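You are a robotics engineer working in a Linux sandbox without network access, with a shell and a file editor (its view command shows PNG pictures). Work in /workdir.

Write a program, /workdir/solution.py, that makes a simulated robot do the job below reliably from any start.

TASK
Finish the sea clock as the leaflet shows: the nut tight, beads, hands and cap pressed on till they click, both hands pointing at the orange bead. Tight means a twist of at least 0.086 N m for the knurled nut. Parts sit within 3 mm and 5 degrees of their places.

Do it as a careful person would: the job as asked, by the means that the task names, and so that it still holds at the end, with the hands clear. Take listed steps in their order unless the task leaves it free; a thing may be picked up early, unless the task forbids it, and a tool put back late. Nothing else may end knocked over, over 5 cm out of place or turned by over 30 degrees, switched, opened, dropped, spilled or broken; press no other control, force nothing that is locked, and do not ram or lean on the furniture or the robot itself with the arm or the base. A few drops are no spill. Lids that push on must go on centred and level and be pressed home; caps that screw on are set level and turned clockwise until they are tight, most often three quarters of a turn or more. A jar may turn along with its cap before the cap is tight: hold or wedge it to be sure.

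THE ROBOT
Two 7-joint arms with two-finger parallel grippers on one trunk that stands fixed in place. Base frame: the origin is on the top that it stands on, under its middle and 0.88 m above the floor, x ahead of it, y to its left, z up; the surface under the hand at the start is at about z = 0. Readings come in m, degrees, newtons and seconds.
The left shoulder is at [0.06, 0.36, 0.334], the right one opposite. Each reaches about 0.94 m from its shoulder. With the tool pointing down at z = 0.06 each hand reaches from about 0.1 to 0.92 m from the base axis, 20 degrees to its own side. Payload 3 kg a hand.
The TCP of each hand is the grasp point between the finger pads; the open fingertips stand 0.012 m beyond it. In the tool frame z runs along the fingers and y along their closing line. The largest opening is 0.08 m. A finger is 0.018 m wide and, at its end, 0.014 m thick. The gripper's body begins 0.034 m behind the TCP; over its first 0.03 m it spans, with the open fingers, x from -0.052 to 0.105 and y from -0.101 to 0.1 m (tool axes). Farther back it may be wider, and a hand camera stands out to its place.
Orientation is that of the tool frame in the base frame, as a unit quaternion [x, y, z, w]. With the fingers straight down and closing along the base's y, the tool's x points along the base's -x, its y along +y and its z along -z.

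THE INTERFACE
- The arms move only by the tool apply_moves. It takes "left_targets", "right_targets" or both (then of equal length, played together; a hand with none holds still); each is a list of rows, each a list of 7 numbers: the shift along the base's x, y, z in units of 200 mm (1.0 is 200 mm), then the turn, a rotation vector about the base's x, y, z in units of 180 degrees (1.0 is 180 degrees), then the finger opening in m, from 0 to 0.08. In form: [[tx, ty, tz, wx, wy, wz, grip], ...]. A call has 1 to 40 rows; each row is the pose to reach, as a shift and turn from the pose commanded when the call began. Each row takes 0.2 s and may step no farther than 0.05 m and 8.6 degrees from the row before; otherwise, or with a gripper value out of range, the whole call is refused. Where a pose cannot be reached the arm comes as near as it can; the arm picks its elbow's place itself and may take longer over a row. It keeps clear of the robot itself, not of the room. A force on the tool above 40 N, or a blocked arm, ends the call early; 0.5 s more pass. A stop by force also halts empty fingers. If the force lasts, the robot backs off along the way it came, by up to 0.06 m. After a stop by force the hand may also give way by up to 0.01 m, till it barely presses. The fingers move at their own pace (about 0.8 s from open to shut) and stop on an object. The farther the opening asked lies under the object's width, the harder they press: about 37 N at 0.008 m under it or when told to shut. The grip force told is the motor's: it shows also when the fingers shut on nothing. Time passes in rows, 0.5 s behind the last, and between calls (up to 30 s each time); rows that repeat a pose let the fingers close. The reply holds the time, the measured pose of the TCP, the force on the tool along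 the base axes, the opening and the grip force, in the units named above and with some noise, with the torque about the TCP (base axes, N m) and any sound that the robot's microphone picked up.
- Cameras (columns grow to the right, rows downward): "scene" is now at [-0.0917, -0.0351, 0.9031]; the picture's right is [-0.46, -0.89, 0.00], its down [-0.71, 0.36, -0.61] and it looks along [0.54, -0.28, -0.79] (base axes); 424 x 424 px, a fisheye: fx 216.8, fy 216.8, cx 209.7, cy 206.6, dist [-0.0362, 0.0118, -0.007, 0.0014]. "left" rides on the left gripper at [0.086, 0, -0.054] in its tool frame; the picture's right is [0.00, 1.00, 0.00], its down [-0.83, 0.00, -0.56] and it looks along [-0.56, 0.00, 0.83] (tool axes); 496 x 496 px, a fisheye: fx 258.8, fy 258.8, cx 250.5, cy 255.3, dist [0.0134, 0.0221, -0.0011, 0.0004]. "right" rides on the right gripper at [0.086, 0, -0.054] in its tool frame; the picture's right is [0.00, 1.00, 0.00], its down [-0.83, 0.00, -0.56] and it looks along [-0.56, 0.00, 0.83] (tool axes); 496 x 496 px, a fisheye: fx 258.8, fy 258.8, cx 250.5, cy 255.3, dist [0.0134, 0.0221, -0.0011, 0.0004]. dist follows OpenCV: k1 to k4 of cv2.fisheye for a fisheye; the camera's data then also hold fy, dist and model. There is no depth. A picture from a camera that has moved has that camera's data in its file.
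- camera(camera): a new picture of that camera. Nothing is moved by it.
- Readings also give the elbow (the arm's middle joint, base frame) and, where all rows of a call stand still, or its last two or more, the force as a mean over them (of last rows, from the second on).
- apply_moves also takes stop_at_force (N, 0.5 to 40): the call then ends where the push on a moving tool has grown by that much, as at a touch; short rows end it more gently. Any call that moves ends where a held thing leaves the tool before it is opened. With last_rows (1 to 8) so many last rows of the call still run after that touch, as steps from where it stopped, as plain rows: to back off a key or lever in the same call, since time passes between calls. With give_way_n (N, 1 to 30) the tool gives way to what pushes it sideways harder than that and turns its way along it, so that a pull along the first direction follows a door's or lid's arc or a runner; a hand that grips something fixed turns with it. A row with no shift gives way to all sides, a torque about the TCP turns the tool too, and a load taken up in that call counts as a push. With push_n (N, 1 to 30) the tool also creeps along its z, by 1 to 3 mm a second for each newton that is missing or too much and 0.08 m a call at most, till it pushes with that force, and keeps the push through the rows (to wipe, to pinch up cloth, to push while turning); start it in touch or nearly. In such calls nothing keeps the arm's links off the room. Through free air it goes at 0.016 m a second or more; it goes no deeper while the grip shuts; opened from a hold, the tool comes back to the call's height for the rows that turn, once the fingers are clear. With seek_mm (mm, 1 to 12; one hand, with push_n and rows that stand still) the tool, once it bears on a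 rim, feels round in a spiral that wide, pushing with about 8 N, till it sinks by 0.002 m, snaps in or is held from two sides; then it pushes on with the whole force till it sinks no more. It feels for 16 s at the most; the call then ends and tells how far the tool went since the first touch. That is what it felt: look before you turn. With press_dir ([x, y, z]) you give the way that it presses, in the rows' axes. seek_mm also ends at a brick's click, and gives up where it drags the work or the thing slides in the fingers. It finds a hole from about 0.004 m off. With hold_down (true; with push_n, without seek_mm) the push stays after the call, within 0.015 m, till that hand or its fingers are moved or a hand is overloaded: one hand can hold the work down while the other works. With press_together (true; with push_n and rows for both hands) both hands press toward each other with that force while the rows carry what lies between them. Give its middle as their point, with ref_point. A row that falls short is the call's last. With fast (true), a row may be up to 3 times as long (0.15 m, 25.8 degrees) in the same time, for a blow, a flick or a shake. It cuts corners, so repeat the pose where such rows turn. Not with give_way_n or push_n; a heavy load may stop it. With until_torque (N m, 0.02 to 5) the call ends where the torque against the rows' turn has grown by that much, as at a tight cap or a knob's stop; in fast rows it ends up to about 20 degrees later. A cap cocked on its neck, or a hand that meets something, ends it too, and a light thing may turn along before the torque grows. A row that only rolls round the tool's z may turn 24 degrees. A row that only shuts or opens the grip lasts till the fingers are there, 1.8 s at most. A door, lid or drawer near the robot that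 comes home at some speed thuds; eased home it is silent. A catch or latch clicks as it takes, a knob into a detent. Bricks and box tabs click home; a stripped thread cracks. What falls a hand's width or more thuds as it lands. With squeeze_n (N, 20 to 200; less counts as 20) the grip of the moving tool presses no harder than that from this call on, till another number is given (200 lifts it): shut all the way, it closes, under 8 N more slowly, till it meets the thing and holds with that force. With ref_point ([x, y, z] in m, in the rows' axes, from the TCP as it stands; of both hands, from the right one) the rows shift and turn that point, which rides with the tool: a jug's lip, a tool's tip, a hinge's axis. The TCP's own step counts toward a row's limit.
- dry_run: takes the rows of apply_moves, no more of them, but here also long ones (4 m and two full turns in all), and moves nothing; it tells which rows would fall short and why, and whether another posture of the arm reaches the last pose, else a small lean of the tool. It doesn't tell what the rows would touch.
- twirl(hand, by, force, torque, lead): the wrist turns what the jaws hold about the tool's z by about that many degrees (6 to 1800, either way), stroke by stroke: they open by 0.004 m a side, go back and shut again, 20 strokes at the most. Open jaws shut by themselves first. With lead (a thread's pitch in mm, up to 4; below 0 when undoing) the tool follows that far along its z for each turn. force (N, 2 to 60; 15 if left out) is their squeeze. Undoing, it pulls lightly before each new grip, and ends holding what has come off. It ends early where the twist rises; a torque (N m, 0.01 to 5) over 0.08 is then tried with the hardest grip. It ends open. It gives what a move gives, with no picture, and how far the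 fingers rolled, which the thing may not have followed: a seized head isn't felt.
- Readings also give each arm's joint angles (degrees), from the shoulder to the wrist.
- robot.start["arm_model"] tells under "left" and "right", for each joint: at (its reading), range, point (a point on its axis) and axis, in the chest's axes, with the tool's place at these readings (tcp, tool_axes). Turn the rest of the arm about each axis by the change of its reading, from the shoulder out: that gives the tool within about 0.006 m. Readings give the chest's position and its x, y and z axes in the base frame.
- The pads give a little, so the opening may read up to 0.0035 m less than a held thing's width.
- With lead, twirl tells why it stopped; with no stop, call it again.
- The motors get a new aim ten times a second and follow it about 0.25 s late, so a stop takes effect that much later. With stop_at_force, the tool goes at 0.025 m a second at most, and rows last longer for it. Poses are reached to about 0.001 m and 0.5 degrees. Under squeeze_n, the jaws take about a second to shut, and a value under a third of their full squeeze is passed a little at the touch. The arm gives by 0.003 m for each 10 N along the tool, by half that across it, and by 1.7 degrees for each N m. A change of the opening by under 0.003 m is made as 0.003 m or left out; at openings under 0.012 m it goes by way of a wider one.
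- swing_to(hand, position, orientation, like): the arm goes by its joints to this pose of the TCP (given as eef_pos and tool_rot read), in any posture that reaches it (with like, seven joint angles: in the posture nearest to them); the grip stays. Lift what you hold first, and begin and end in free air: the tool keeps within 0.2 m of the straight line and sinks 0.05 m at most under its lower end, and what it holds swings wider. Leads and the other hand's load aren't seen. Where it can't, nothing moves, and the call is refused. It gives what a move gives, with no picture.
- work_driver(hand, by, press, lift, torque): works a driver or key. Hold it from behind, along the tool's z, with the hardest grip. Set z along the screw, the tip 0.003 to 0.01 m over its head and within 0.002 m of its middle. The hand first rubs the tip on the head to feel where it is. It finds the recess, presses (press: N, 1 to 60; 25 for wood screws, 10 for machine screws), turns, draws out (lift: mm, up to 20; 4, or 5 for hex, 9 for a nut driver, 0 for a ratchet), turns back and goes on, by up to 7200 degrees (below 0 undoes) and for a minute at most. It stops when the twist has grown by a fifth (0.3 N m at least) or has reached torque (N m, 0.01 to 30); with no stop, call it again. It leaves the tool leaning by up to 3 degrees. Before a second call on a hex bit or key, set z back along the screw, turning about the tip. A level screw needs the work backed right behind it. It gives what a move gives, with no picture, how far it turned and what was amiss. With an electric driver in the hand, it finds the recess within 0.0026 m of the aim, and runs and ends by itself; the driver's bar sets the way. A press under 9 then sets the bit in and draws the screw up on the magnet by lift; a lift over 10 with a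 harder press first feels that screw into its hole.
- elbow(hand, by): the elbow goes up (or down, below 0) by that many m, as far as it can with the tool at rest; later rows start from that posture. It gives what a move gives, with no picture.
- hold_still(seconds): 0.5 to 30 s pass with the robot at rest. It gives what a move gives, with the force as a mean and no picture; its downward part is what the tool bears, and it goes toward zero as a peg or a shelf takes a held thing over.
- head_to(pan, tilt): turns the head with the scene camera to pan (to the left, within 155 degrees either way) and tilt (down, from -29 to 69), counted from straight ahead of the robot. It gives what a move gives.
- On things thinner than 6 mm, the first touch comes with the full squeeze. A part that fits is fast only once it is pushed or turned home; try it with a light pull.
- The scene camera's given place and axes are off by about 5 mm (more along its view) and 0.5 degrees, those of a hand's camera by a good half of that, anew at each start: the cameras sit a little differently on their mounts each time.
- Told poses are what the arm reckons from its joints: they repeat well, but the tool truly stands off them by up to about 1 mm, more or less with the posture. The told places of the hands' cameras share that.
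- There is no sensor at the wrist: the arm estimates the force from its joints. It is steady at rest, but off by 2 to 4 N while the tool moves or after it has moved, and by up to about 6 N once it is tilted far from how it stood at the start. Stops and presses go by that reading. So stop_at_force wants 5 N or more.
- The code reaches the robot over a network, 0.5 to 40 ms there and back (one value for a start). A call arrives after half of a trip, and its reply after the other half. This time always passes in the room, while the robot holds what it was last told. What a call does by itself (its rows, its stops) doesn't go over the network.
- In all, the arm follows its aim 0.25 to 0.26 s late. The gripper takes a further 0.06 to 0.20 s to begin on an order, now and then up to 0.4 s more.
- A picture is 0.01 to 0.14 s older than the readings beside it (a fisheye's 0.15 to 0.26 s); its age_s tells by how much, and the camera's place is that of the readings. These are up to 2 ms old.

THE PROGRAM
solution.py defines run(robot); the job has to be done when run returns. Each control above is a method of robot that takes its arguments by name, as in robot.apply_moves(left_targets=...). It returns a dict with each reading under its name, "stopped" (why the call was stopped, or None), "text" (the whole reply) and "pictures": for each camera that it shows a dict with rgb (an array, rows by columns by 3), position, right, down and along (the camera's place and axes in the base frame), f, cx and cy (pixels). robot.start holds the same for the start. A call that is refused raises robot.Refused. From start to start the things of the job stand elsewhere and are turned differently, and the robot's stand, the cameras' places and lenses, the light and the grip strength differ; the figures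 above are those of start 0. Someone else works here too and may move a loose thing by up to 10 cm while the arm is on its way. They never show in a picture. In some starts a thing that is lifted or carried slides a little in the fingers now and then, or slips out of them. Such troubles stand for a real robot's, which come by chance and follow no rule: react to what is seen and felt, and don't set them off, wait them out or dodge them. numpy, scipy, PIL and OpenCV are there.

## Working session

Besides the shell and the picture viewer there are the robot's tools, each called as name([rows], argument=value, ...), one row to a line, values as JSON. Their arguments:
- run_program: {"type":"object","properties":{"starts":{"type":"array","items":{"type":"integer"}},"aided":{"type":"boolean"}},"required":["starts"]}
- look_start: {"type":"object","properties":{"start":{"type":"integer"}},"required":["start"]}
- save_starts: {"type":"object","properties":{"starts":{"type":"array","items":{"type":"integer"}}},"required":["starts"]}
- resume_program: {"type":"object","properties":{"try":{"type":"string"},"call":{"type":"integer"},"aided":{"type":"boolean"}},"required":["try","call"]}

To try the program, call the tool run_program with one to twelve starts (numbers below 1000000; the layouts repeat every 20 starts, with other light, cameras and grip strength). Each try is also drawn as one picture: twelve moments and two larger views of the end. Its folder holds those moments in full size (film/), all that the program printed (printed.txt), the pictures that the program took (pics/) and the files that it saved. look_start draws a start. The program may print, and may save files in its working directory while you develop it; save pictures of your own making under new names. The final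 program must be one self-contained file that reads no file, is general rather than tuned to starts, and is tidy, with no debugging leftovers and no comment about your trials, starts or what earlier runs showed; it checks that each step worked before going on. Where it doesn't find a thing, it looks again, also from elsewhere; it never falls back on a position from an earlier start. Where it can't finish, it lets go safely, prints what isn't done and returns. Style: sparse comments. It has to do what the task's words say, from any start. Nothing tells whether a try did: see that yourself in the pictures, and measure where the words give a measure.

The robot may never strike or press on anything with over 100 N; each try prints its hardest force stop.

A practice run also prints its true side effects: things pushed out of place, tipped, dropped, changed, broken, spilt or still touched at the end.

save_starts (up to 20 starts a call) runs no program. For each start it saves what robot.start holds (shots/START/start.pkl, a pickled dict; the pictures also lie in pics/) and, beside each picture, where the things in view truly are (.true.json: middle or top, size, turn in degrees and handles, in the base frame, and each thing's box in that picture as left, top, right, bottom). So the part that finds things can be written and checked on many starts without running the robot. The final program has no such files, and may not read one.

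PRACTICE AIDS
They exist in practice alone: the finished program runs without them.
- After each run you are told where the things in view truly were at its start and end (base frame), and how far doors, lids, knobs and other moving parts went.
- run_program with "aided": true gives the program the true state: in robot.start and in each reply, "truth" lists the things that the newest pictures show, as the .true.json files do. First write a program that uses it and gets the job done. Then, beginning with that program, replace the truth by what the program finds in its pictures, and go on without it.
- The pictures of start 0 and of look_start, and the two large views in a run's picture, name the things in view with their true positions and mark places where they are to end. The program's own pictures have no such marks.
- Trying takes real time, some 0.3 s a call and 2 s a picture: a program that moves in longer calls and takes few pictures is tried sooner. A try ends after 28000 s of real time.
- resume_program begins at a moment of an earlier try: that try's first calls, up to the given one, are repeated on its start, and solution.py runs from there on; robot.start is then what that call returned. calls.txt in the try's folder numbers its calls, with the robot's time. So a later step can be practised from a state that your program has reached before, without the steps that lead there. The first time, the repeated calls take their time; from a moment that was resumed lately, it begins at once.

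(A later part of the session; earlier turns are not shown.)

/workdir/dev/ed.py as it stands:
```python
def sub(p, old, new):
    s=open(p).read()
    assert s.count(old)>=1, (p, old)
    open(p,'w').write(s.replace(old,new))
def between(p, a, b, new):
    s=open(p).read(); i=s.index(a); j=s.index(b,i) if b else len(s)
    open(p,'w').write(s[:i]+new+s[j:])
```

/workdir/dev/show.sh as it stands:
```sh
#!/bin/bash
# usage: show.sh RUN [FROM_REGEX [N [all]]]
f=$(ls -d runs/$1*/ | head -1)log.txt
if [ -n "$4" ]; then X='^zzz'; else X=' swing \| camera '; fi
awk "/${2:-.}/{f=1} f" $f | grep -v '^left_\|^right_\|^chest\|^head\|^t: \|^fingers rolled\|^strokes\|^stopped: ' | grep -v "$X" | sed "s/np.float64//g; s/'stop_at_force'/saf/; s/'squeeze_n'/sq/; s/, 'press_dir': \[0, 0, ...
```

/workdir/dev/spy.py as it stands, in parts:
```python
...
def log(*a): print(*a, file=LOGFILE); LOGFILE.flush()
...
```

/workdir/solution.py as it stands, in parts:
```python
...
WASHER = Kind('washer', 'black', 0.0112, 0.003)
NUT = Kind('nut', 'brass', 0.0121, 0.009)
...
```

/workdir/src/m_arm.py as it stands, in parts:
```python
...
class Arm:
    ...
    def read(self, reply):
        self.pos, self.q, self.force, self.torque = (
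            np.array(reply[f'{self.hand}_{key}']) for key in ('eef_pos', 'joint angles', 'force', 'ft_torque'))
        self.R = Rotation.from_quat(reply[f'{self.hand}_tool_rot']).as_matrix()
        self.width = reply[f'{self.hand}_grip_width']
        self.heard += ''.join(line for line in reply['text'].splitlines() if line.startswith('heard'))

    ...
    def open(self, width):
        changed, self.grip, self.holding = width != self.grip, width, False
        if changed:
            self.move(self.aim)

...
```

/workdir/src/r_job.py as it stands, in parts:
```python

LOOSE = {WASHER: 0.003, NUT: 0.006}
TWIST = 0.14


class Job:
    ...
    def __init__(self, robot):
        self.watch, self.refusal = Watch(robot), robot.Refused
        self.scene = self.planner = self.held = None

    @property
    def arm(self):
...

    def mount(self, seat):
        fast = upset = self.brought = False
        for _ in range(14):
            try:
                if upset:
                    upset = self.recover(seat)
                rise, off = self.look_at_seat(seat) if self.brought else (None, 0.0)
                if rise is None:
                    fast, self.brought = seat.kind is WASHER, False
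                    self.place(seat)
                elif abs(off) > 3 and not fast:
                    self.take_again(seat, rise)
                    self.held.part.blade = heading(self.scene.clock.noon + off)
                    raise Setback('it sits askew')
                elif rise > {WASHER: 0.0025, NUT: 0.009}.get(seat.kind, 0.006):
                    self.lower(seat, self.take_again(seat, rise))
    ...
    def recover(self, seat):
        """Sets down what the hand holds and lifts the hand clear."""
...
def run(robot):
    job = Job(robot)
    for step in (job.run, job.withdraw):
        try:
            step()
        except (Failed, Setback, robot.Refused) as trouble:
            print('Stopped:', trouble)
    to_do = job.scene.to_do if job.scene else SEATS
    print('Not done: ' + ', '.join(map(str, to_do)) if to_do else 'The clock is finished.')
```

run_program(starts=[60,62,65,67,69,71,73,78], aided=true)

```text
start 60: the program ran to its end; ended at 775 s after 442 calls; force stops 0; side effects: none; picture: runs/046_start60/film.png
truly, at the start (base frame, m): clock face middle [0.269, 0.004, 0.041], turned 94.0 degrees; washer middle [0.353, 0.125, 0.019], turned -90.0 degrees; knurled nut middle [0.297, 0.125, 0.014], turned -90.0 degrees; short hand middle [0.219, -0.153, 0.014], turned 10.0 degrees; long hand middle [0.278, -0.204, 0.014], turned -169.0 degrees; spindle cap middle [0.245, -0.267, 0.015], turned -25.0 degrees; orange hour bead middle [0.351, 0.289, 0.009], turned 3.0 degrees; white hour bead middle [0.361, 0.162, 0.015], turned 25.0 degrees; white hour bead middle [0.2, 0.234, 0.015], turned 41.0 degrees; white hour bead middle [0.213, 0.196, 0.015], turned 82.0 degrees; resin stirrer head middle [0.396, 0.45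, 0.299], slid to 0.0 (shut 0.0, open 0.11); sea clock leaflet middle [0.515, -0.078, 0.133], turned -91.0 degrees; resin stirrer paddle middle [0.348, 0.45, 0.184], turned to 0.0 degrees (shut 0.0, open 360.0); paint shaker rubber cup middle [0.453, 0.23, 0.082], slid to -0.0 (shut 0.0, open 0.004); resin stirrer plug middle [0.673, 0.35, 0.24], turned -90.0 degrees; paint shaker plug middle [0.673, 0.15, 0.24], turned -90.0 degrees
truly, at the end (base frame, m): clock face middle [0.268, 0.002, 0.041], turned 94.0 degrees; knurled nut middle [0.268, 0.002, 0.042], turned -126.0 degrees; short hand middle [0.249, 0.001, 0.052], turned 94.0 degrees; long hand middle [0.237, 0.0, 0.062], turned 94.0 degrees; spindle cap middle [0.268, 0.002, 0.073], turned -15.0 degrees; orange hour bead middle [0.202, -0.002, 0.041], turned 118.0 degrees; white hour bead middle [0.263, 0.068, 0.041], turned 145.0 degrees; white hour bead middle [0.272, -0.064, 0.041], turned -124.0 degrees; white hour bead middle [0.334, 0.007, 0.041], turned 136.0 degrees; ink bottle middle [0.565, -0.397, 0.578], turned -108.0 degrees; ink bottle middle [0.568, -0.35, 0.578], turned -110.0 degrees; ink bottle middle [0.569, -0.304, 0.578], turned -58.0 degrees; ink bottle middle [0.567, -0.445, 0.578], turned -112.0 degrees; ink bottle middle [0.567, -0.252, 0.578], turned -100.0 degrees; resin stirrer head middle [0.396, 0.45, 0.299], slid to 0.0 (shut 0.0, open 0.11); resin stirrer paddle middle [0.348, 0.45, 0.184], turned to 0.0 degrees (shut 0.0, open 360.0)
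truly, parts that move: resin stirrer head slides from 0 (shut) to 110 (open) mm: 0 at the start, 0 to 0 on the way, 0 at the end; resin stirrer paddle turns from 0 (shut) to 360 (open) degrees: 0 at the start, 0 to 0 on the way, 0 at the end; paint shaker rubber cup slides from 0 (shut) to 4 (open) mm: -0 at the start, -0 to -0 on the way, -0 at the end; resin stirrer power switch turns from 0 (shut) to 40 (open) degrees: -0 at the start, -0 to -0 on the way, -0 at the end; resin bench first stack first drawer slides from 0 (shut) to 380 (open) mm: 0 at the start, 0 to 0 on the way, 0 at the end; ultraviolet lamp tray slides from 0 (shut) to 130 (open) mm: 0 at the start, 0 to 0 on the way, 0 at the end; ultraviolet lamp start button slides from 0 (shut) to 3 (open) mm: -0 at the start, -0 to -0 on the way, -0 at the end
short hand: it is no longer there
The clock is finished.

start 62: the program ran to its end; ended at 722 s after 407 calls; force stops 0; side effects: none; picture: runs/046_start62/film.png
truly, at the start (base frame, m): clock face middle [0.246, 0.01, 0.041], turned 5.0 degrees; washer middle [0.353, 0.125, 0.019], turned -90.0 degrees; knurled nut middle [0.297, 0.125, 0.014], turned -90.0 degrees; short hand middle [0.244, -0.148, 0.014], turned -13.0 degrees; long hand middle [0.328, -0.195, 0.014], turned -90.0 degrees; spindle cap middle [0.264, -0.297, 0.015], turned 116.0 degrees; orange hour bead middle [0.367, 0.29, 0.006], turned 178.0 degrees; white hour bead middle [0.359, 0.169, 0.015], turned 74.0 degrees; white hour bead middle [0.236, 0.216, 0.015], turned 95.0 degrees; white hour bead middle [0.201, 0.144, 0.015], turned 64.0 degrees; resin stirrer head middle [0.396, 0.45, 0.299], slid to 0.0 (shut 0.0, open 0.11); sea clock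 leaflet middle [0.51, -0.064, 0.133], turned -91.0 degrees; resin stirrer plug middle [0.673, 0.35, 0.24], turned -90.0 degrees; resin stirrer paddle middle [0.348, 0.45, 0.184], turned to 0.0 degrees (shut 0.0, open 360.0); paint shaker plug middle [0.673, 0.15, 0.24], turned -90.0 degrees; paint shaker rubber cup middle [0.453, 0.23, 0.082], slid to -0.0 (shut 0.0, open 0.004)
truly, at the end (base frame, m): clock face middle [0.246, 0.005, 0.041], turned -8.0 degrees; washer middle [0.245, 0.005, 0.036], turned -109.0 degrees; knurled nut middle [0.246, 0.005, 0.042], turned -126.0 degrees; short hand middle [0.249, 0.024, 0.052], turned -8.0 degrees; long hand middle [0.25, 0.036, 0.062], turned -8.0 degrees; spindle cap middle [0.246, 0.005, 0.073], turned 166.0 degrees; orange hour bead middle [0.255, 0.071, 0.041], turned -178.0 degrees; white hour bead middle [0.237, -0.06, 0.041], turned -41.0 degrees; white hour bead middle [0.311, -0.004, 0.041], turned -156.0 degrees; white hour bead middle [0.18, 0.014, 0.041], turned -71.0 degrees; ink bottle middle [0.565, -0.397, 0.578], turned -108.0 degrees; ink bottle middle [0.568, -0.35, 0.578], turned -110.0 degrees; ink bottle middle [0.569, -0.304, 0.578], turned -58.0 degrees; ink bottle middle [0.567, -0.445, 0.578], turned -112.0 degrees; ink bottle middle [0.567, -0.252, 0.578], turned -100.0 degrees; resin stirrer head middle [0.396, 0.45, 0.299], slid to 0.0 (shut 0.0, open 0.11)
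truly, parts that move: resin stirrer head slides from 0 (shut) to 110 (open) mm: 0 at the start, 0 to 0 on the way, 0 at the end; resin stirrer paddle turns from 0 (shut) to 360 (open) degrees: 0 at the start, 0 to 0 on the way, 0 at the end; paint shaker rubber cup slides from 0 (shut) to 4 (open) mm: -0 at the start, -0 to -0 on the way, -0 at the end; resin bench first stack first drawer slides from 0 (shut) to 380 (open) mm: 0 at the start, 0 to 0 on the way, 0 at the end; resin stirrer power switch turns from 0 (shut) to 40 (open) degrees: -0 at the start, -0 to -0 on the way, -0 at the end; ultraviolet lamp tray slides from 0 (shut) to 130 (open) mm: 0 at the start, 0 to 0 on the way, 0 at the end; ultraviolet lamp start button slides from 0 (shut) to 3 (open) mm: -0 at the start, -0 to -0 on the way, -0 at the end
long hand: it is no longer there
The clock is finished.

start 65: the program ran to its end; ended at 797 s after 472 calls; force stops 0; side effects: none; picture: runs/046_start65/film.png
truly, at the start (base frame, m): clock face middle [0.237, 0.003, 0.041], turned -97.0 degrees; washer middle [0.347, 0.131, 0.019], turned -90.0 degrees; knurled nut middle [0.307, 0.134, 0.014], turned 170.0 degrees; short hand middle [0.276, -0.128, 0.014], turned -90.0 degrees; long hand middle [0.32, -0.189, 0.014], turned -90.0 degrees; spindle cap middle [0.236, -0.291, 0.015], turned -19.0 degrees; orange hour bead middle [0.348, 0.251, 0.015], turned -90.0 degrees; white hour bead middle [0.334, 0.207, 0.015], turned 72.0 degrees; white hour bead middle [0.228, 0.24, 0.015], turned -166.0 degrees; white hour bead middle [0.196, 0.164, 0.015], turned 159.0 degrees; resin stirrer head middle [0.396, 0.45, 0.299], slid to 0.0 (shut 0.0, open 0.11); resin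 stirrer plug middle [0.673, 0.35, 0.24], turned -90.0 degrees; resin stirrer paddle middle [0.348, 0.45, 0.184], turned to 0.0 degrees (shut 0.0, open 360.0); paint shaker rubber cup middle [0.453, 0.23, 0.082], slid to -0.0 (shut 0.0, open 0.004); paint shaker plug middle [0.673, 0.15, 0.24], turned -90.0 degrees; sea clock leaflet middle [0.522, -0.076, 0.133], turned -94.0 degrees
truly, at the end (base frame, m): clock face middle [0.238, -0.001, 0.041], turned -98.0 degrees; knurled nut middle [0.238, -0.001, 0.042], turned 172.0 degrees; short hand middle [0.257, -0.004, 0.052], turned -98.0 degrees; long hand middle [0.269, -0.006, 0.062], turned -98.0 degrees; spindle cap middle [0.238, -0.001, 0.073], turned 17.0 degrees; orange hour bead middle [0.304, -0.011, 0.041], turned 158.0 degrees; white hour bead middle [0.229, -0.067, 0.041], turned -27.0 degrees; white hour bead middle [0.173, 0.008, 0.041], turned 109.0 degrees; white hour bead middle [0.248, 0.064, 0.041], turned -65.0 degrees; ink bottle middle [0.565, -0.397, 0.578], turned -108.0 degrees; ink bottle middle [0.568, -0.35, 0.578], turned -110.0 degrees; ink bottle middle [0.569, -0.303, 0.578], turned -58.0 degrees; ink bottle middle [0.567, -0.252, 0.578], turned -100.0 degrees; ink bottle middle [0.567, -0.493, 0.578], turned -91.0 degrees; resin stirrer head middle [0.396, 0.45, 0.299], slid to 0.0 (shut 0.0, open 0.11); resin stirrer paddle middle [0.348, 0.45, 0.184], turned to 0.0 degrees (shut 0.0, open 360.0)
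truly, parts that move: resin stirrer head slides from 0 (shut) to 110 (open) mm: 0 at the start, 0 to 0 on the way, 0 at the end; resin stirrer paddle turns from 0 (shut) to 360 (open) degrees: 0 at the start, 0 to 0 on the way, 0 at the end; paint shaker rubber cup slides from 0 (shut) to 4 (open) mm: -0 at the start, -0 to -0 on the way, -0 at the end; resin stirrer power switch turns from 0 (shut) to 40 (open) degrees: -0 at the start, -0 to -0 on the way, -0 at the end; resin bench first stack first drawer slides from 0 (shut) to 380 (open) mm: 0 at the start, 0 to 0 on the way, 0 at the end; ultraviolet lamp tray slides from 0 (shut) to 130 (open) mm: 0 at the start, 0 to 0 on the way, 0 at the end; ultraviolet lamp start button slides from 0 (shut) to 3 (open) mm: -0 at the start, -0 to -0 on the way, -0 at the end
cap: it slipped out of the fingers
The clock is finished.

start 67: the program ran to its end; ended at 840 s after 474 calls; force stops 0; side effects: none; picture: runs/046_start67/film.png
truly, at the start (base frame, m): clock face middle [0.248, -0.003, 0.041], turned -92.0 degrees; washer middle [0.318, 0.129, 0.019], turned -92.0 degrees; knurled nut middle [0.254, 0.147, 0.014], turned -66.0 degrees; short hand middle [0.228, -0.124, 0.014], turned 98.0 degrees; long hand middle [0.28, -0.19, 0.014], turned -92.0 degrees; spindle cap middle [0.224, -0.23, 0.015], turned -71.0 degrees; orange hour bead middle [0.301, 0.271, 0.015], turned -101.0 degrees; white hour bead middle [0.31, 0.187, 0.015], turned -103.0 degrees; white hour bead middle [0.196, 0.285, 0.015], turned 169.0 degrees; white hour bead middle [0.215, 0.247, 0.015], turned -38.0 degrees; resin stirrer head middle [0.396, 0.45, 0.299], slid to 0.0 (shut 0.0, open 0.11);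 resin stirrer paddle middle [0.348, 0.45, 0.184], turned to 0.0 degrees (shut 0.0, open 360.0); sea clock leaflet middle [0.51, -0.067, 0.133], turned -88.0 degrees; paint shaker plug middle [0.673, 0.15, 0.24], turned -90.0 degrees; resin stirrer plug middle [0.673, 0.35, 0.24], turned -90.0 degrees; paint shaker rubber cup middle [0.453, 0.23, 0.082], slid to -0.0 (shut 0.0, open 0.004)
truly, at the end (base frame, m): clock face middle [0.248, -0.003, 0.041], turned -85.0 degrees; knurled nut middle [0.248, -0.003, 0.042], turned -89.0 degrees; short hand middle [0.267, -0.001, 0.052], turned -83.0 degrees; long hand middle [0.279, -0.001, 0.062], turned -86.0 degrees; spindle cap middle [0.248, -0.003, 0.073], turned -157.0 degrees; orange hour bead middle [0.314, 0.002, 0.041], turned -130.0 degrees; white hour bead middle [0.243, 0.063, 0.041], turned 35.0 degrees; white hour bead middle [0.182, -0.008, 0.041], turned -124.0 degrees; white hour bead middle [0.254, -0.069, 0.041], turned 90.0 degrees; ink bottle middle [0.565, -0.397, 0.578], turned -108.0 degrees; ink bottle middle [0.568, -0.35, 0.578], turned -110.0 degrees; ink bottle middle [0.569, -0.304, 0.578], turned -58.0 degrees; ink bottle middle [0.567, -0.445, 0.578], turned -112.0 degrees; ink bottle middle [0.567, -0.252, 0.578], turned -100.0 degrees; resin stirrer head middle [0.396, 0.45, 0.299], slid to 0.0 (shut 0.0, open 0.11); resin stirrer paddle middle [0.348, 0.45, 0.184], turned to 0.0 degrees (shut 0.0, open 360.0)
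truly, parts that move: resin stirrer head slides from 0 (shut) to 110 (open) mm: 0 at the start, 0 to 0 on the way, 0 at the end; resin stirrer paddle turns from 0 (shut) to 360 (open) degrees: 0 at the start, 0 to 0 on the way, 0 at the end; paint shaker rubber cup slides from 0 (shut) to 4 (open) mm: -0 at the start, -0 to -0 on the way, -0 at the end; resin stirrer power switch turns from 0 (shut) to 40 (open) degrees: -0 at the start, -0 to -0 on the way, -0 at the end; resin bench first stack first drawer slides from 0 (shut) to 380 (open) mm: 0 at the start, 0 to 0 on the way, 0 at the end; ultraviolet lamp tray slides from 0 (shut) to 130 (open) mm: 0 at the start, 0 to 0 on the way, 0 at the end; ultraviolet lamp start button slides from 0 (shut) to 3 (open) mm: -0 at the start, -0 to -0 on the way, -0 at the end
short hand: it is no longer there
The clock is finished.

start 69: the program ran to its end; ended at 727 s after 428 calls; force stops 0; side effects: none; picture: runs/046_start69/film.png
truly, at the start (base frame, m): clock face middle [0.271, -0.042, 0.041], turned -179.0 degrees; washer middle [0.353, 0.075, 0.019], turned -90.0 degrees; knurled nut middle [0.281, 0.076, 0.014], turned 22.0 degrees; short hand middle [0.263, -0.187, 0.014], turned -117.0 degrees; long hand middle [0.328, -0.245, 0.014], turned -90.0 degrees; spindle cap middle [0.21, -0.299, 0.015], turned 30.0 degrees; orange hour bead middle [0.325, 0.221, 0.015], turned 9.0 degrees; white hour bead middle [0.353, 0.137, 0.015], turned -90.0 degrees; white hour bead middle [0.209, 0.195, 0.015], turned -111.0 degrees; white hour bead middle [0.255, 0.115, 0.015], turned 18.0 degrees; resin stirrer head middle [0.396, 0.4, 0.299], slid to 0.0 (shut 0.0, open 0.11); sea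 clock leaflet middle [0.505, -0.12, 0.133], turned -90.0 degrees; paint shaker rubber cup middle [0.453, 0.18, 0.082], slid to -0.0 (shut 0.0, open 0.004); resin stirrer paddle middle [0.348, 0.4, 0.184], turned to 0.0 degrees (shut 0.0, open 360.0); resin stirrer plug middle [0.673, 0.3, 0.24], turned -90.0 degrees; paint shaker plug middle [0.673, 0.1, 0.24], turned -90.0 degrees
truly, at the end (base frame, m): clock face middle [0.271, -0.044, 0.041], turned -179.0 degrees; washer middle [0.27, -0.044, 0.036], turned -101.0 degrees; knurled nut middle [0.271, -0.044, 0.042], turned -19.0 degrees; short hand middle [0.271, -0.063, 0.052], turned -179.0 degrees; long hand middle [0.272, -0.075, 0.062], turned -178.0 degrees; spindle cap middle [0.271, -0.044, 0.073], turned 11.0 degrees; orange hour bead middle [0.272, -0.11, 0.041], turned -53.0 degrees; white hour bead middle [0.337, -0.043, 0.041], turned -46.0 degrees; white hour bead middle [0.27, 0.022, 0.041], turned -26.0 degrees; white hour bead middle [0.205, -0.045, 0.041], turned -88.0 degrees; ink bottle middle [0.569, -0.354, 0.578], turned -58.0 degrees; ink bottle middle [0.568, -0.4, 0.578], turned -110.0 degrees; ink bottle middle [0.567, -0.302, 0.578], turned -100.0 degrees; ink bottle middle [0.565, -0.447, 0.578], turned -108.0 degrees; ink bottle middle [0.566, -0.543, 0.578], turned -91.0 degrees; resin stirrer head middle [0.396, 0.4, 0.299], slid to 0.0 (shut 0.0, open 0.11)
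truly, parts that move: resin stirrer head slides from 0 (shut) to 110 (open) mm: 0 at the start, 0 to 0 on the way, 0 at the end; paint shaker rubber cup slides from 0 (shut) to 4 (open) mm: -0 at the start, -0 to -0 on the way, -0 at the end; resin stirrer paddle turns from 0 (shut) to 360 (open) degrees: 0 at the start, 0 to 0 on the way, 0 at the end; resin bench first stack first drawer slides from 0 (shut) to 380 (open) mm: 0 at the start, 0 to 0 on the way, 0 at the end; resin stirrer power switch turns from 0 (shut) to 40 (open) degrees: -0 at the start, -0 to -0 on the way, -0 at the end; ultraviolet lamp tray slides from 0 (shut) to 130 (open) mm: 0 at the start, 0 to 0 on the way, 0 at the end; ultraviolet lamp start button slides from 0 (shut) to 3 (open) mm: -0 at the start, -0 to -0 on the way, -0 at the end
orange bead at 12 o'clock: it is no longer there
The clock is finished.

start 71: the program ran to its end; ended at 1040 s after 607 calls; force stops 0; side effects: none; picture: runs/046_start71/film.png
truly, at the start (base frame, m): clock face middle [0.249, 0.002, 0.041], turned -83.0 degrees; washer middle [0.353, 0.125, 0.019], turned -90.0 degrees; knurled nut middle [0.297, 0.125, 0.014], turned -90.0 degrees; short hand middle [0.19, -0.143, 0.018], turned -108.0 degrees; long hand middle [0.319, -0.191, 0.014], turned 38.0 degrees; spindle cap middle [0.21, -0.226, 0.015], turned -72.0 degrees; orange hour bead middle [0.361, 0.293, 0.007], turned 164.0 degrees; white hour bead middle [0.347, 0.165, 0.015], turned 33.0 degrees; white hour bead middle [0.225, 0.222, 0.015], turned -169.0 degrees; white hour bead middle [0.259, 0.206, 0.015], turned 37.0 degrees; resin stirrer head middle [0.396, 0.45, 0.299], slid to 0.0 (shut 0.0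, open 0.11); resin stirrer paddle middle [0.348, 0.45, 0.184], turned to 0.0 degrees (shut 0.0, open 360.0); paint shaker rubber cup middle [0.453, 0.23, 0.082], slid to -0.0 (shut 0.0, open 0.004); sea clock leaflet middle [0.505, -0.081, 0.133], turned -90.0 degrees; ink bottle middle [0.567, -0.252, 0.578], turned -100.0 degrees; resin stirrer plug middle [0.673, 0.35, 0.24], turned -90.0 degrees
truly, at the end (base frame, m): clock face middle [0.247, 0.008, 0.041], turned -89.0 degrees; knurled nut middle [0.247, 0.008, 0.043], turned -92.0 degrees; short hand middle [0.266, 0.009, 0.052], turned -88.0 degrees; long hand middle [0.278, 0.009, 0.062], turned -89.0 degrees; spindle cap middle [0.247, 0.008, 0.073], turned -157.0 degrees; orange hour bead middle [0.313, 0.009, 0.041], turned 36.0 degrees; white hour bead middle [0.247, 0.074, 0.041], turned 97.0 degrees; white hour bead middle [0.181, 0.008, 0.041], turned 61.0 degrees; white hour bead middle [0.248, -0.058, 0.041], turned 66.0 degrees; ink bottle middle [0.565, -0.397, 0.578], turned -108.0 degrees; ink bottle middle [0.568, -0.35, 0.578], turned -110.0 degrees; ink bottle middle [0.569, -0.304, 0.578], turned -58.0 degrees; ink bottle middle [0.567, -0.445, 0.578], turned -112.0 degrees; ink bottle middle [0.567, -0.252, 0.578], turned -100.0 degrees; resin stirrer head middle [0.396, 0.45, 0.299], slid to 0.0 (shut 0.0, open 0.11); resin stirrer paddle middle [0.348, 0.45, 0.184], turned to 0.0 degrees (shut 0.0, open 360.0)
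truly, parts that move: resin stirrer head slides from 0 (shut) to 110 (open) mm: 0 at the start, 0 to 0 on the way, 0 at the end; resin stirrer paddle turns from 0 (shut) to 360 (open) degrees: 0 at the start, 0 to 0 on the way, 0 at the end; paint shaker rubber cup slides from 0 (shut) to 4 (open) mm: -0 at the start, -0 to -0 on the way, -0 at the end; resin stirrer power switch turns from 0 (shut) to 40 (open) degrees: -0 at the start, -0 to -0 on the way, -0 at the end; resin bench first stack first drawer slides from 0 (shut) to 380 (open) mm: 0 at the start, 0 to 0 on the way, 0 at the end; ultraviolet lamp tray slides from 0 (shut) to 130 (open) mm: 0 at the start, 0 to 0 on the way, 0 at the end; ultraviolet lamp start button slides from 0 (shut) to 3 (open) mm: -0 at the start, -0 to -0 on the way, -0 at the end
orange bead at 12 o'clock: it does not find its pin
The clock is finished.

start 73: the program ran to its end; ended at 831 s after 487 calls; force stops 0; side effects: none; picture: runs/046_start73/film.png
truly, at the start (base frame, m): clock face middle [0.289, -0.01, 0.041], turned -90.0 degrees; washer middle [0.353, 0.125, 0.019], turned -90.0 degrees; knurled nut middle [0.297, 0.125, 0.014], turned -90.0 degrees; short hand middle [0.293, -0.134, 0.014], turned -134.0 degrees; long hand middle [0.29, -0.25, 0.014], turned 102.0 degrees; spindle cap middle [0.201, -0.279, 0.015], turned -37.0 degrees; orange hour bead middle [0.342, 0.276, 0.015], turned -77.0 degrees; white hour bead middle [0.373, 0.208, 0.015], turned 89.0 degrees; white hour bead middle [0.273, 0.249, 0.015], turned 11.0 degrees; white hour bead middle [0.241, 0.165, 0.015], turned 35.0 degrees; resin stirrer head middle [0.396, 0.45, 0.299], slid to 0.0 (shut 0.0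, open 0.11); resin stirrer paddle middle [0.348, 0.45, 0.184], turned to 0.0 degrees (shut 0.0, open 360.0); sea clock leaflet middle [0.513, -0.065, 0.133], turned -91.0 degrees; resin stirrer plug middle [0.673, 0.35, 0.24], turned -90.0 degrees; paint shaker rubber cup middle [0.453, 0.23, 0.082], slid to -0.0 (shut 0.0, open 0.004); resin stirrer power switch middle [0.399, 0.398, 0.035], turned to -0.0 degrees (shut 0.0, open 40.0)
truly, at the end (base frame, m): clock face middle [0.283, -0.014, 0.041], turned -92.0 degrees; knurled nut middle [0.283, -0.014, 0.042], turned -109.0 degrees; short hand middle [0.302, -0.014, 0.052], turned -92.0 degrees; long hand middle [0.314, -0.014, 0.062], turned -92.0 degrees; spindle cap middle [0.283, -0.014, 0.073], turned 107.0 degrees; orange hour bead middle [0.349, -0.015, 0.041], turned -86.0 degrees; white hour bead middle [0.285, 0.052, 0.041], turned -172.0 degrees; white hour bead middle [0.217, -0.012, 0.041], turned -136.0 degrees; white hour bead middle [0.281, -0.08, 0.041], turned -42.0 degrees; ink bottle middle [0.565, -0.397, 0.578], turned -108.0 degrees; ink bottle middle [0.568, -0.35, 0.578], turned -110.0 degrees; ink bottle middle [0.569, -0.304, 0.578], turned -58.0 degrees; ink bottle middle [0.567, -0.445, 0.578], turned -112.0 degrees; ink bottle middle [0.567, -0.252, 0.578], turned -100.0 degrees; resin stirrer head middle [0.396, 0.45, 0.299], slid to 0.0 (shut 0.0, open 0.11); resin stirrer paddle middle [0.348, 0.45, 0.184], turned to 0.0 degrees (shut 0.0, open 360.0)
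truly, parts that move: resin stirrer head slides from 0 (shut) to 110 (open) mm: 0 at the start, 0 to 0 on the way, 0 at the end; resin stirrer paddle turns from 0 (shut) to 360 (open) degrees: 0 at the start, 0 to 0 on the way, 0 at the end; paint shaker rubber cup slides from 0 (shut) to 4 (open) mm: -0 at the start, -0 to -0 on the way, -0 at the end; resin stirrer power switch turns from 0 (shut) to 40 (open) degrees: -0 at the start, -0 to -0 on the way, -0 at the end; resin bench first stack first drawer slides from 0 (shut) to 380 (open) mm: 0 at the start, 0 to 0 on the way, 0 at the end; ultraviolet lamp tray slides from 0 (shut) to 130 (open) mm: 0 at the start, 0 to 0 on the way, 0 at the end; ultraviolet lamp start button slides from 0 (shut) to 3 (open) mm: -0 at the start, -0 to -0 on the way, -0 at the end
white bead at 6 o'clock: it slipped out of the fingers
The clock is finished.

start 78: the program ran to its end; ended at 792 s after 471 calls; force stops 0; side effects: none; picture: runs/046_start78/film.png
truly, at the start (base frame, m): clock face middle [0.289, -0.01, 0.041], turned -90.0 degrees; washer middle [0.353, 0.125, 0.019], turned -90.0 degrees; knurled nut middle [0.272, 0.106, 0.014], turned 167.0 degrees; short hand middle [0.286, -0.145, 0.014], turned -25.0 degrees; long hand middle [0.328, -0.195, 0.014], turned -90.0 degrees; spindle cap middle [0.177, -0.301, 0.006], turned 127.0 degrees; orange hour bead middle [0.332, 0.29, 0.006], turned -151.0 degrees; white hour bead middle [0.327, 0.205, 0.015], turned -17.0 degrees; white hour bead middle [0.209, 0.247, 0.015], turned -76.0 degrees; white hour bead middle [0.221, 0.208, 0.015], turned 45.0 degrees; resin stirrer head middle [0.396, 0.45, 0.299], slid to 0.0 (shut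 0.0, open 0.11); resin stirrer paddle middle [0.348, 0.45, 0.184], turned to 0.0 degrees (shut 0.0, open 360.0); sea clock leaflet middle [0.522, -0.071, 0.133], turned -91.0 degrees; paint shaker rubber cup middle [0.453, 0.23, 0.082], slid to -0.0 (shut 0.0, open 0.004); resin stirrer plug middle [0.673, 0.35, 0.24], turned -90.0 degrees; resin stirrer power switch middle [0.399, 0.398, 0.035], turned to -0.0 degrees (shut 0.0, open 40.0)
truly, at the end (base frame, m): clock face middle [0.289, -0.013, 0.041], turned -103.0 degrees; knurled nut middle [0.289, -0.013, 0.042], turned 149.0 degrees; short hand middle [0.307, -0.017, 0.052], turned -104.0 degrees; long hand middle [0.319, -0.02, 0.062], turned -103.0 degrees; spindle cap middle [0.289, -0.013, 0.073], turned -77.0 degrees; orange hour bead middle [0.353, -0.028, 0.041], turned 124.0 degrees; white hour bead middle [0.274, -0.077, 0.041], turned -126.0 degrees; white hour bead middle [0.304, 0.052, 0.041], turned -141.0 degrees; white hour bead middle [0.225, 0.003, 0.041], turned -105.0 degrees; ink bottle middle [0.568, -0.35, 0.578], turned -110.0 degrees; ink bottle middle [0.565, -0.397, 0.578], turned -108.0 degrees; ink bottle middle [0.569, -0.303, 0.578], turned -58.0 degrees; ink bottle middle [0.567, -0.445, 0.578], turned -112.0 degrees; ink bottle middle [0.567, -0.252, 0.578], turned -100.0 degrees; resin stirrer head middle [0.396, 0.45, 0.299], slid to 0.0 (shut 0.0, open 0.11); resin stirrer paddle middle [0.348, 0.45, 0.184], turned to 0.0 degrees (shut 0.0, open 360.0)
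truly, parts that move: resin stirrer head slides from 0 (shut) to 110 (open) mm: 0 at the start, 0 to 0 on the way, 0 at the end; resin stirrer paddle turns from 0 (shut) to 360 (open) degrees: 0 at the start, 0 to 0 on the way, 0 at the end; paint shaker rubber cup slides from 0 (shut) to 4 (open) mm: -0 at the start, -0 to -0 on the way, -0 at the end; resin stirrer power switch turns from 0 (shut) to 40 (open) degrees: -0 at the start, -0 to -0 on the way, -0 at the end; resin bench first stack first drawer slides from 0 (shut) to 380 (open) mm: 0 at the start, 0 to 0 on the way, 0 at the end; ultraviolet lamp tray slides from 0 (shut) to 130 (open) mm: 0 at the start, 0 to 0 on the way, 0 at the end; ultraviolet lamp start button slides from 0 (shut) to 3 (open) mm: -0 at the start, -0 to -0 on the way, -0 at the end
nut: it is no longer there
The clock is finished.
```

```bash
cd /workdir && dev/show.sh 046_start71 '========= nut' 200 | awk '/^SEAT nut/{f=1} /orange/{exit} f' | cut -c1-190; for s in 62 78 67; do echo "--- $s"; grep -h '^TRACK \[\|=====\|^CALIB' runs/046_start$s/log.txt | python -c "
import sys,re
last=None;cur=''
for l in sys.stdin:
    if l.startswith('===='): cur=l[10:].strip(); continue
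    x=[float(t) for t in re.findall(r'-?\d+\.?\d*',l)][:4]
    if last and (abs(x[3]-last[3])>1.5 or abs(x[0]-last[0])+abs(x[1]-last[1])>3): print(cur, round(x[0]-last[0],1), round(x[1]-last[1],1), round(x[3]-last[3],1))
    last=x
"; done
```

```text
SEAT nut 0.57 4.7
#95 r t126/184 [248.7,0.7,114.9] y0.1 p-0.1 F [0.0,-0.3,-0.9] Tz -0.13 w 35.0  
#96 r t126/185 [248.7,0.7,115.0] y0.1 p-0.1 F [0.0,-0.3,-1.0] Tz -0.13 w 35.0  
#97 r t127/185 [248.8,-0.1,73.9] y0.1 p-0.0 F [-1.8,-1.3,1.7] Tz -0.03 w 35.0  
#98 r t129/187 [248.9,0.8,58.7] y0.1 p-0.0 F [-1.6,-0.5,2.1] Tz -0.1 w 35.0 {saf: 7} 
#99 r t130/189 [248.9,0.9,58.8] y0.1 p-0.1 F [-1.4,-0.2,2.2] Tz -0.05 w 22.1 {sq: 60} 
#100 twirl r t197/304 [248.4,0.7,54.7] y-0.7 p0.3 F [0.1,-0.5,0.3] Tz 0.0 w 35.0 {'by': 900,'torque': 0.06,'force': 15,'lead': 1.0} ['fingers rolled: 900.0','strokes: 6']
#101 twirl r t257/407 [249.0,-0.4,51.4] y-80.1 p0.4 F [-1.1,0.1,-0.5] Tz -0.06 w 35.0 {'by': 900,'torque': 0.06,'force': 15,'lead': 1.0} ['fingers rolled: 800.0','strokes: 5']
#102 twirl r t312/506 [249.6,-0.2,48.9] y-157.7 p0.2 F [-0.6,-0.7,0.0] Tz 0.08 w 35.3 {'by': 900,'torque': 0.06,'force': 15,'lead': 1.0} ['fingers rolled: 424.0','strokes: 7','stopped: the t
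#103 twirl r t323/532 [249.6,-0.3,48.7] y-160.7 p0.3 F [-0.4,0.0,-0.6] Tz 0.07 w 35.3 {'by': 24,'torque': 0.14,'force': 15,'lead': 1.0} ['fingers rolled: 1.0','strokes: 2','stopped: the twis
#104 r t324/533 [249.6,-0.3,48.7] y-160.7 p0.3 F [-0.3,0.1,-0.5] Tz 0.06 w 32.2  
#105 r t326/534 [249.3,-0.6,115.0] y-160.7 p0.2 F [-0.5,-0.6,-0.2] Tz 0.07 w 32.2  
#106 r t328/535 [249.4,-0.4,114.9] y-160.5 p0.2 F [-0.4,-0.6,-0.3] Tz 0.07 w 12.3  
TRACK few dots 2
TRACK [249.35  -0.76  35.3 ] -1.12 [0.2 0.2 0.4 0.1 0.2 0.2]
#115 r t337/545 [249.8,-0.3,115.4] y0.1 p0.1 F [1.4,-0.5,-0.3] Tz 0.01 w 12.3  
#116 r t338/546 [249.5,-0.9,73.4] y0.1 p0.1 F [0.0,-0.1,0.8] Tz -0.13 w 12.3  
#117 r t341/549 [249.2,-0.3,59.5] y0.1 p0.1 F [0.7,0.3,1.9] Tz -0.13 w 12.3 {saf: 6} ['stopped in row 9 (right hand): the force on the tool changed by as much as was asked; the commanded pos
#118 r t342/551 [249.3,-0.3,59.5] y0.1 p0.1 F [0.3,-0.3,4.3] Tz -0.13 w 12.0  
#119 r t342/552 [249.3,-0.2,59.5] y0.1 p0.1 F [-0.4,-1.2,7.1] Tz -0.13 w 11.8  
#120 r t343/555 [249.3,-0.2,59.5] y0.1 p-0.0 F [0.3,0.1,9.2] Tz -0.14 w 11.8  
#121 r t344/556 [248.9,-1.2,60.5] y0.1 p0.1 F [0.8,0.7,0.6] Tz 0.01 w 12.3  
FELT 0.2
#122 r t345/557 [249.3,-0.4,62.5] y0.1 p0.1 F [-0.2,-0.1,0.0] Tz -0.06 w 12.3  
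#123 r t347/558 [249.1,-1.2,115.0] y0.1 p0.1 F [0.6,0.4,-0.3] Tz -0.17 w 12.3  
TRACK [249.37  -1.05  35.3 ] -1.0 [0.2 0.2 0.3 0.5 0.2]
SEAT nut 0.58 0.6
--- 62
nut -0.3 -4.3 -13.9
--- 78
nut 0.0 -1.6 -13.5
--- 67
nut 0.3 -0.8 5.8
```

```bash
cd /workdir && for s in 62 78 67 60; do echo "--- $s"; awk '/========= nut/{f=1} /========= orange/{exit} f' runs/046_start$s/log.txt | grep 'twirl\|^TRACK \[\|seek' | sed "s/'force': 15, 'lead': 1.0//; s/ pitch.* Tz/ Tz/; s/^ *//" | cut -c1-260; done
```

```text
--- 62
TRACK [246.46   9.86  35.3 ] 95.46 [0.1 0.1 0.2 0.2 0.2 0.3 0.3 0.1]
TRACK [246.4    9.27  35.3 ] 95.79 [0.  0.2 0.2 0.2 0.2 0.2 0.2 0. ]
#100 twirl r t193/297 [246.1, 7.5, 57.0] yaw -80.5 Tz -0.09 w 35.2 {'by': 900, 'torque': 0.06, } ['fingers rolled: 800.0', 'strokes: 6']
#101 twirl r t264/419 [246.9, 7.0, 55.2] yaw -80.9 Tz 0.09 w 35.0 {'by': 900, 'torque': 0.06, } ['fingers rolled: 900.0', 'strokes: 6']
#102 twirl r t315/514 [245.5, 5.6, 53.1] yaw 48.7 Tz -0.14 w 35.0 {'by': 900, 'torque': 0.06, } ['fingers rolled: 456.0', 'strokes: 5', 'stopped: the twist at the wrist rose to the torque asked for']
#103 twirl r t328/539 [245.4, 5.4, 53.1] yaw 31.0 Tz -0.07 w 36.0 {'by': 24, 'torque': 0.14, } ['fingers rolled: 9.0', 'strokes: 2', 'stopped: the twist at the wrist rose to the torque asked for']
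TRACK [246.09   4.98  35.3 ] 81.93 [0.2 0.2 0.4 0.3 0.4]
TRACK [245.54   5.24  35.3 ] 81.93 [0.1 0.1 0.1 0.1 0.1 0.3 0.2 0.1]
--- 78
TRACK [289.26 -10.34  35.3 ] -0.09 [0.2 0.1 0.2 0.2 0.3 0.3]
TRACK [288.4  -10.25  35.3 ] -0.07 [0.2 0.  0.  0.2 0.5 0.1 0.1]
TRACK [288.23 -10.96  35.3 ] -0.02 [0.2 0.  0.2 0.5 0.4 0.2 0. ]
#133 twirl r t231/333 [289.0, -11.7, 55.3] yaw -90.5 Tz -0.05 w 35.2 {'by': 900, 'torque': 0.06, } ['fingers rolled: 810.0', 'strokes: 6']
#134 twirl r t302/454 [288.1, -12.8, 52.6] yaw -91.0 Tz -0.09 w 35.2 {'by': 900, 'torque': 0.06, } ['fingers rolled: 900.0', 'strokes: 6']
#135 twirl r t360/559 [287.9, -13.3, 50.0] yaw 62.8 Tz -0.09 w 35.5 {'by': 900, 'torque': 0.06, } ['fingers rolled: 442.0', 'strokes: 7', 'stopped: the twist at the wrist rose to the torque asked for']
#136 twirl r t374/588 [287.6, -13.6, 50.2] yaw 36.5 Tz -0.01 w 37.2 {'by': 24, 'torque': 0.14, } ['fingers rolled: 13.0', 'strokes: 2', 'stopped: the twist at the wrist rose to the torque asked for']
TRACK [288.26 -12.57  35.3 ] -13.55 [0.2 0.1 0.3 0.3 0.3 0.2 0.2]
TRACK [288.32 -12.71  35.3 ] -13.55 [0.2 0.1 0.  0.3 0.5 0.4 0.2]
--- 67
TRACK [248.69  -3.1   35.3 ] -2.32 [0.1 0.1 0.1 0.  0.4 0.2]
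TRACK [248.36  -3.87  35.3 ] -2.32 [0.2 0.  0.3 0.3 0.2 0.2]
#121 twirl r t224/315 [248.2, -3.1, 55.6] yaw -79.9 Tz 0.04 w 36.7 {'by': 900, 'torque': 0.06, } ['fingers rolled: 800.0', 'strokes: 5']
#122 twirl r t290/431 [248.4, -4.5, 54.2] yaw -80.2 Tz -0.13 w 37.2 {'by': 900, 'torque': 0.06, } ['fingers rolled: 721.0', 'strokes: 7']
#123 twirl r t351/550 [248.0, -4.1, 51.8] yaw 82.5 Tz -0.11 w 35.6 {'by': 900, 'torque': 0.06, } ['fingers rolled: 611.0', 'strokes: 6', 'stopped: the twist at the wrist rose to the torque asked for']
#124 twirl r t363/576 [248.3, -4.1, 51.5] yaw 67.4 Tz -0.25 w 37.2 {'by': 24, 'torque': 0.14, } ['fingers rolled: 9.0', 'strokes: 2', 'stopped: the twist at the wrist rose to the torque asked for']
TRACK [248.62  -4.65  35.3 ] 3.53 [0.1 0.1 0.  0.4 0.2 0.1]
TRACK [248.8   -4.69  35.3 ] 3.54 [0.1 0.1 0.3 0.4 0.2 0.1]
--- 60
TRACK [268.71   3.65  35.3 ] 183.85 [0.2 0.3 0.1 0.2 0.5 0.  0.2]
TRACK [268.41   2.77  35.3 ] 183.88 [0.3 0.3 0.2 0.1 0.2 0.6 0.1 0.1]
#93 twirl r t181/287 [268.8, 2.6, 57.4] yaw -79.4 Tz 0.16 w 37.4 {'by': 900, 'torque': 0.06, } ['fingers rolled: 800.0', 'strokes: 5']
#94 twirl r t241/397 [268.6, 2.3, 56.1] yaw 42.1 Tz 0.09 w 37.4 {'by': 900, 'torque': 0.06, } ['fingers rolled: 420.0', 'strokes: 7']
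#95 twirl r t303/521 [268.2, 1.7, 54.5] yaw 33.6 Tz -0.06 w 37.0 {'by': 900, 'torque': 0.06, } ['fingers rolled: 550.0', 'strokes: 8']
#96 twirl r t344/600 [268.6, 1.7, 53.6] yaw 49.8 Tz 0.0 w 34.9 {'by': 900, 'torque': 0.06, } ['fingers rolled: 381.0', 'strokes: 5', 'stopped: the twist at the wrist rose to the torque asked for']
#97 twirl r t356/625 [269.1, 1.9, 53.5] yaw 31.0 Tz -0.04 w 36.0 {'by': 24, 'torque': 0.14, } ['fingers rolled: 9.0', 'strokes: 2', 'stopped: the twist at the wrist rose to the torque asked for']
TRACK [267.98   1.29  35.3 ] 183.93 [0.2 0.2 0.1 0.2 0.7 0.  0.1]
TRACK [267.73   1.1   35.3 ] 183.85 [0.2 0.2 0.1 0.1 0.2 0.5 0.  0.1]
```

```bash
cd /workdir && python - <<'E'
import glob,re
out=[]
for d in sorted(glob.glob('runs/03[7-9]_*')+glob.glob('runs/04[02-6]_*')):
    try: L=open(d+'/log.txt').read().split('\n')
    except: continue
    cur='';first=None;pre=None;post=None;last=None;tw=[]
    for l in L:
        if l.startswith('===='): cur=l[10:].strip()
        if l.startswith(('TRACK [','CALIB')):
            x=[float(t) for t in re.findall(r'-?\d+\.?\d*',l)][:4]
            first=first or x; last=x
            if cur=='washer': pre=x
            if cur=='nut': post=x
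        m=re.search(r"'by': 24.*rolled: ([\d.]+)",l)
        if m: tw.append(m[1][:-2])
    w=lambda a:(a+180)%360-180
    if pre and post: out.append('%s nut%+.0f all%+.0f d%.0f r%s'%(d[5:].replace('_start','/'),w(post[3]-pre[3]),w(last[3]-first[3]),((last[0]-first[0])**2+(last[1]-first[1])**2)**.5,','.join(tw)))
print('; '.join(out))
E
```

```text
039/20 nut-6 all+5 d7 r9; 039/21 nut-0 all-0 d3 r1; 039/22 nut-3 all-2 d7 r10; 039/24 nut-4 all+0 d2 r9; 039/25 nut-2 all-2 d16 r9; 039/26 nut-1 all+0 d7 r1; 039/27 nut+0 all+0 d3 r2; 039/29 nut-7 all-7 d1 r14; 039/33 nut-0 all-5 d6 r1; 039/36 nut-2 all-2 d2 r9; 039/38 nut-0 all-0 d3 r2; 040/40 nut-0 all+174 d266 r0; 040/50 nut+0 all-1 d4 r2; 042/43 nut-3 all-8 d20 r24,24,1; 042/48 nut-0 all+2 d8 r1; 042/51 nut+0 all+0 d2 r1; 042/52 nut-0 all-3 d6 r2; 042/54 nut-3 all-2 d10 r9; 042/55 nut-4 all-5 d6 r1; 042/56 nut-0 all+0 d1 r1; 042/57 nut+0 all+0 d2 r9; 042/59 nut-0 all-0 d3 r9; 042/70 nut-0 all+3 d14 r2; 043/44 nut-0 all+3 d3 r10; 043/46 nut+0 all-2 d1 r13; 043/59 nut+0 all+1 d3 r9; 043/79 nut-6 all-6 d7 r24,1; 044/6 nut-1 all-1 d1 r9; 044/79 nut-5 all-3 d6 r13; 045/21 nut+0 all-0 d1 r2; 045/79 nut-2 all-2 d3 r2; 046/60 nut+0 all+0 d2 r9; 046/62 nut-14 all-13 d5 r9; 046/65 nut-2 all-1 d4 r2; 046/67 nut+6 all+7 d0 r9; 046/69 nut-0 all-0 d2 r1; 046/71 nut-8 all-6 d7 r1; 046/73 nut+0 all-2 d7 r9; 046/78 nut-14 all-13 d3 r13
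```

```bash
cd /workdir && grep -n '^TRACK \[\|^CALIB' runs/040_start40/log.txt | sed -n '1p;$p' | cut -c1-120; dev/show.sh 046_start71 '========= orange' 200 | grep -B22 -A3 '^SETBACK' | cut -c1-170
```

```text
22:CALIB [269.03   3.65  35.3 ] 183.95 [1.2  4.03 5.62] [-0.1  -0.05  0.06] -0.03 7 56 0.31
614:TRACK [2.6429e+02 1.0000e-02 3.5300e+01] -169.0 [0.1 0.2 0.3 0.  0.5 0.2 0.2]
#264 l t572/831 [323.6,-12.3,51.8] y-50.0 p-23.0 F [1.1,0.0,0.4] Tz -0.08 w 14.3 {sq: 60} 
#265 l t574/833 [323.5,-11.9,114.7] y-50.0 p-23.0 F [0.7,-0.2,-1.4] Tz -0.04 w 14.3  
#269 l t580/841 [218.2,133.7,40.1] y-135.2 p29.9 F [1.5,-0.4,0.6] Tz 0.13 w 14.3  
#270 l t582/843 [218.9,133.9,24.9] y-135.2 p29.9 F [1.4,-0.7,-0.4] Tz 0.16 w 14.3 {saf: 6} 
#271 l t583/845 [218.8,133.9,24.9] y-135.2 p29.9 F [1.4,-0.7,-0.4] Tz 0.17 w 28.3  
#272 l t586/846 [218.5,134.3,114.5] y-135.1 p29.8 F [0.9,-2.2,-1.6] Tz 0.11 w 28.3  
INSPECT orange bead [225. 139.  19.] 2.00 -> orange bead 0.74 [222.2,132.2,15.2] T0
PICK right orange bead 0.74 [222.2,132.2,15.2] T0 [222.2 132.2  24.5] (-15.0,0) END [317.5  -0.6  50.8] (-30,0)
#280 r t598/856 [310.7,139.1,114.9] y-0.1 p0.0 F [0.6,-0.3,-0.1] Tz -0.02 w 24.4  
#283 r t600/858 [222.1,132.3,60.6] y-14.9 p-0.0 F [0.2,-1.5,0.8] Tz -0.17 w 24.4  
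NEAR 0.47 [ 1.  -0.4  0. ] [0. 0. 0.]
#285 r t601/860 [222.1,132.3,41.4] y-14.9 p-0.0 F [0.1,-0.1,1.3] Tz -0.13 w 24.4  
#286 r t603/861 [222.4,132.5,25.0] y-14.9 p-0.0 F [0.0,0.1,2.0] Tz 0.04 w 24.4 {saf: 7} 
#287 r t604/862 [222.4,132.5,24.9] y-14.9 p-0.0 F [0.0,0.1,2.0] Tz 0.04 w 11.5 {sq: 60} 
#288 r t606/866 [222.3,131.7,114.6] y-14.9 p-0.0 F [-0.6,0.2,-2.7] Tz -0.09 w 11.5  
TRACK [250.01  -0.65  35.3 ] -0.43 [0.1 0.1 0.1 0.1 0.1 0.2 0.2]
#292 r t610/872 [315.7,-0.9,114.9] y-29.7 p0.1 F [1.4,0.5,-0.7] Tz -0.23 w 11.5  
#293 r t612/874 [315.9,-1.0,61.0] y-29.7 p0.1 F [0.0,0.4,0.2] Tz -0.16 w 11.5  
#294 r t613/877 [315.9,-0.8,55.9] y-29.7 p0.1 F [0.5,-0.1,0.4] Tz 0.03 w 11.5 {saf: 6} ['stopped in row 5 (right hand): the force on the tool changed by as much as was as
#295 r t614/880 [316.0,-0.7,55.8] y-29.7 p0.1 F [-1.5,-2.8,8.5] Tz 0.03 w 11.5 {'push_n': 8} 
#296 r t622/904 [320.1,-4.2,49.3] y-30.3 p0.1 F [-0.7,0.7,-0.1] Tz -0.09 w 11.5 {'push_n': 8,'seek_mm': 3} ['the right tool went since the first touch: [0.0037,-0.0037,-0
TRACK [249.86   0.59  35.3 ] -0.18 [0.6 0.8 0.1 0.1]
SETBACK orange bead at 12 o'clock it does not find its pin
#298 r t625/910 [320.0,-4.6,118.0] y-30.3 p0.1 F [-0.8,-1.1,-0.9] Tz -0.22 w 11.5  
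#301 r t629/918 [284.6,139.5,41.3] y-269.9 p-0.2 F [-0.9,-0.3,1.4] Tz 0.02 w 11.5  
#302 r t631/921 [284.4,139.2,25.1] y-269.9 p0.0 F [-0.4,0.5,1.3] Tz -0.1 w 11.5 {saf: 6} 
```

```bash
cd /workdir && python - <<'E'
exec(open('dev/ed.py').read())
f='src/r_job.py'
sub(f,"except (Failed, Setback, robot.Refused) as trouble:","except Exception as trouble:")
sub(f,'''        self.scene = self.planner = self.held = None
''','''        self.scene = self.planner = self.held = None
        self.brought = False
''')
sub(f,'''                if upset:
                    upset = self.recover(seat)
''','''                if upset:
                    self.recover(seat)
                    upset = False
''')
sub(f,'''    def mount(self, seat):
''','''    def mount(self, seat):
        """Looks at the seat and does what is still wanting there, until the part is fast."""
''')
sub(f,'''LOOSE = {WASHER: 0.003, NUT: 0.006}
TWIST = 0.14
''','''LOOSE = {WASHER: 0.003, NUT: 0.006}  # m over its seat at which a part that is no push fit is let go
TWIST = 0.14  # N m
''')
E
cat > final.sh <<'E'
#!/bin/bash
cd /workdir; cat src/[a-y]_*.py | grep -v '^ *log(' > solution.py; python -c "import solution"
E
chmod +x final.sh; ./final.sh; wc solution.py; grep -n 'log(' solution.py | grep -v 'np.log('; python -m pyflakes solution.py 2>&1 | head; awk 'length>128{print FILENAME": "FNR": "length": "$0}' solution.py; grep -n '#' solution.py; grep -c '"""' solution.py; grep -n 'open(\|truth\|pickle\|import' solution.py | grep -v 'arm.open'
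```

```text
 1555  9248 76864 solution.py
python3.13: No module named pyflakes
solution.py: 732: 132:             return self.board.inset(view.eye + (points - view.eye) * (view.eye[2] - BOARD_Z) / (view.eye - points)[..., 2:]) > 0.001
solution.py: 880: 129:             return all(self.gap(q, room) > floor for q, floor in zip(np.linspace(a, b, n), np.linspace(least, max(least, 0), n)))
solution.py: 890: 132:         stops += [q for q in self.trail + [self.chain.inverse(*way) for way in ways] if q is not None and self.gap(q, room) > 0.012]
solution.py: 1005: 133:                 cost = min(skew, 105 - skew) / 12 + abs(pitch) / 60 + (abs(shift) / 0.004) ** 2 + max(floor - part.ground, 0) / 0.002
solution.py: 1055: 135:             arm.chain.inverse(at_height(spots[k], TRAVEL_Z) + 0.015 * side * unit(spots[k] - arm.chain.shoulder), 0, pitch) is not None
solution.py: 1198: 129:             if any(arm.can_be(pose, self.scene.room(), 0.08, 0.014, 0.014) for pose in arm.lookouts(p, self.scene.board, aside)):
330:# Room left to the things round the board, in its axes.
331:# Boxes: x from, x to, y from, y to, height, rise along x. Posts: x, y, radius, height.
532:# On level ground a part stands, or lies on its side or its shoulder; against an edge it may lean any way.
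759:GIVE = 0.0003  # m for each newton along the tool
943:# A hand's hub is eight-sided: it keeps its direction in the fingers only when it is taken by its flats.
1276:LOOSE = {WASHER: 0.003, NUT: 0.006}  # m over its seat at which a part that is no push fit is let go
1277:TWIST = 0.14  # N m
1445:        # Where the clock overhangs the board, its rim first sinks to the cloth.
85
2:import time
3:from collections import namedtuple
4:from functools import cache
5:from itertools import combinations, pairwise, permutations, product
7:import cv2
8:import numpy as np
9:from scipy import ndimage
10:from scipy.optimize import least_squares
11:from scipy.spatial.transform import Rotation
845:    def open(self, width):
```

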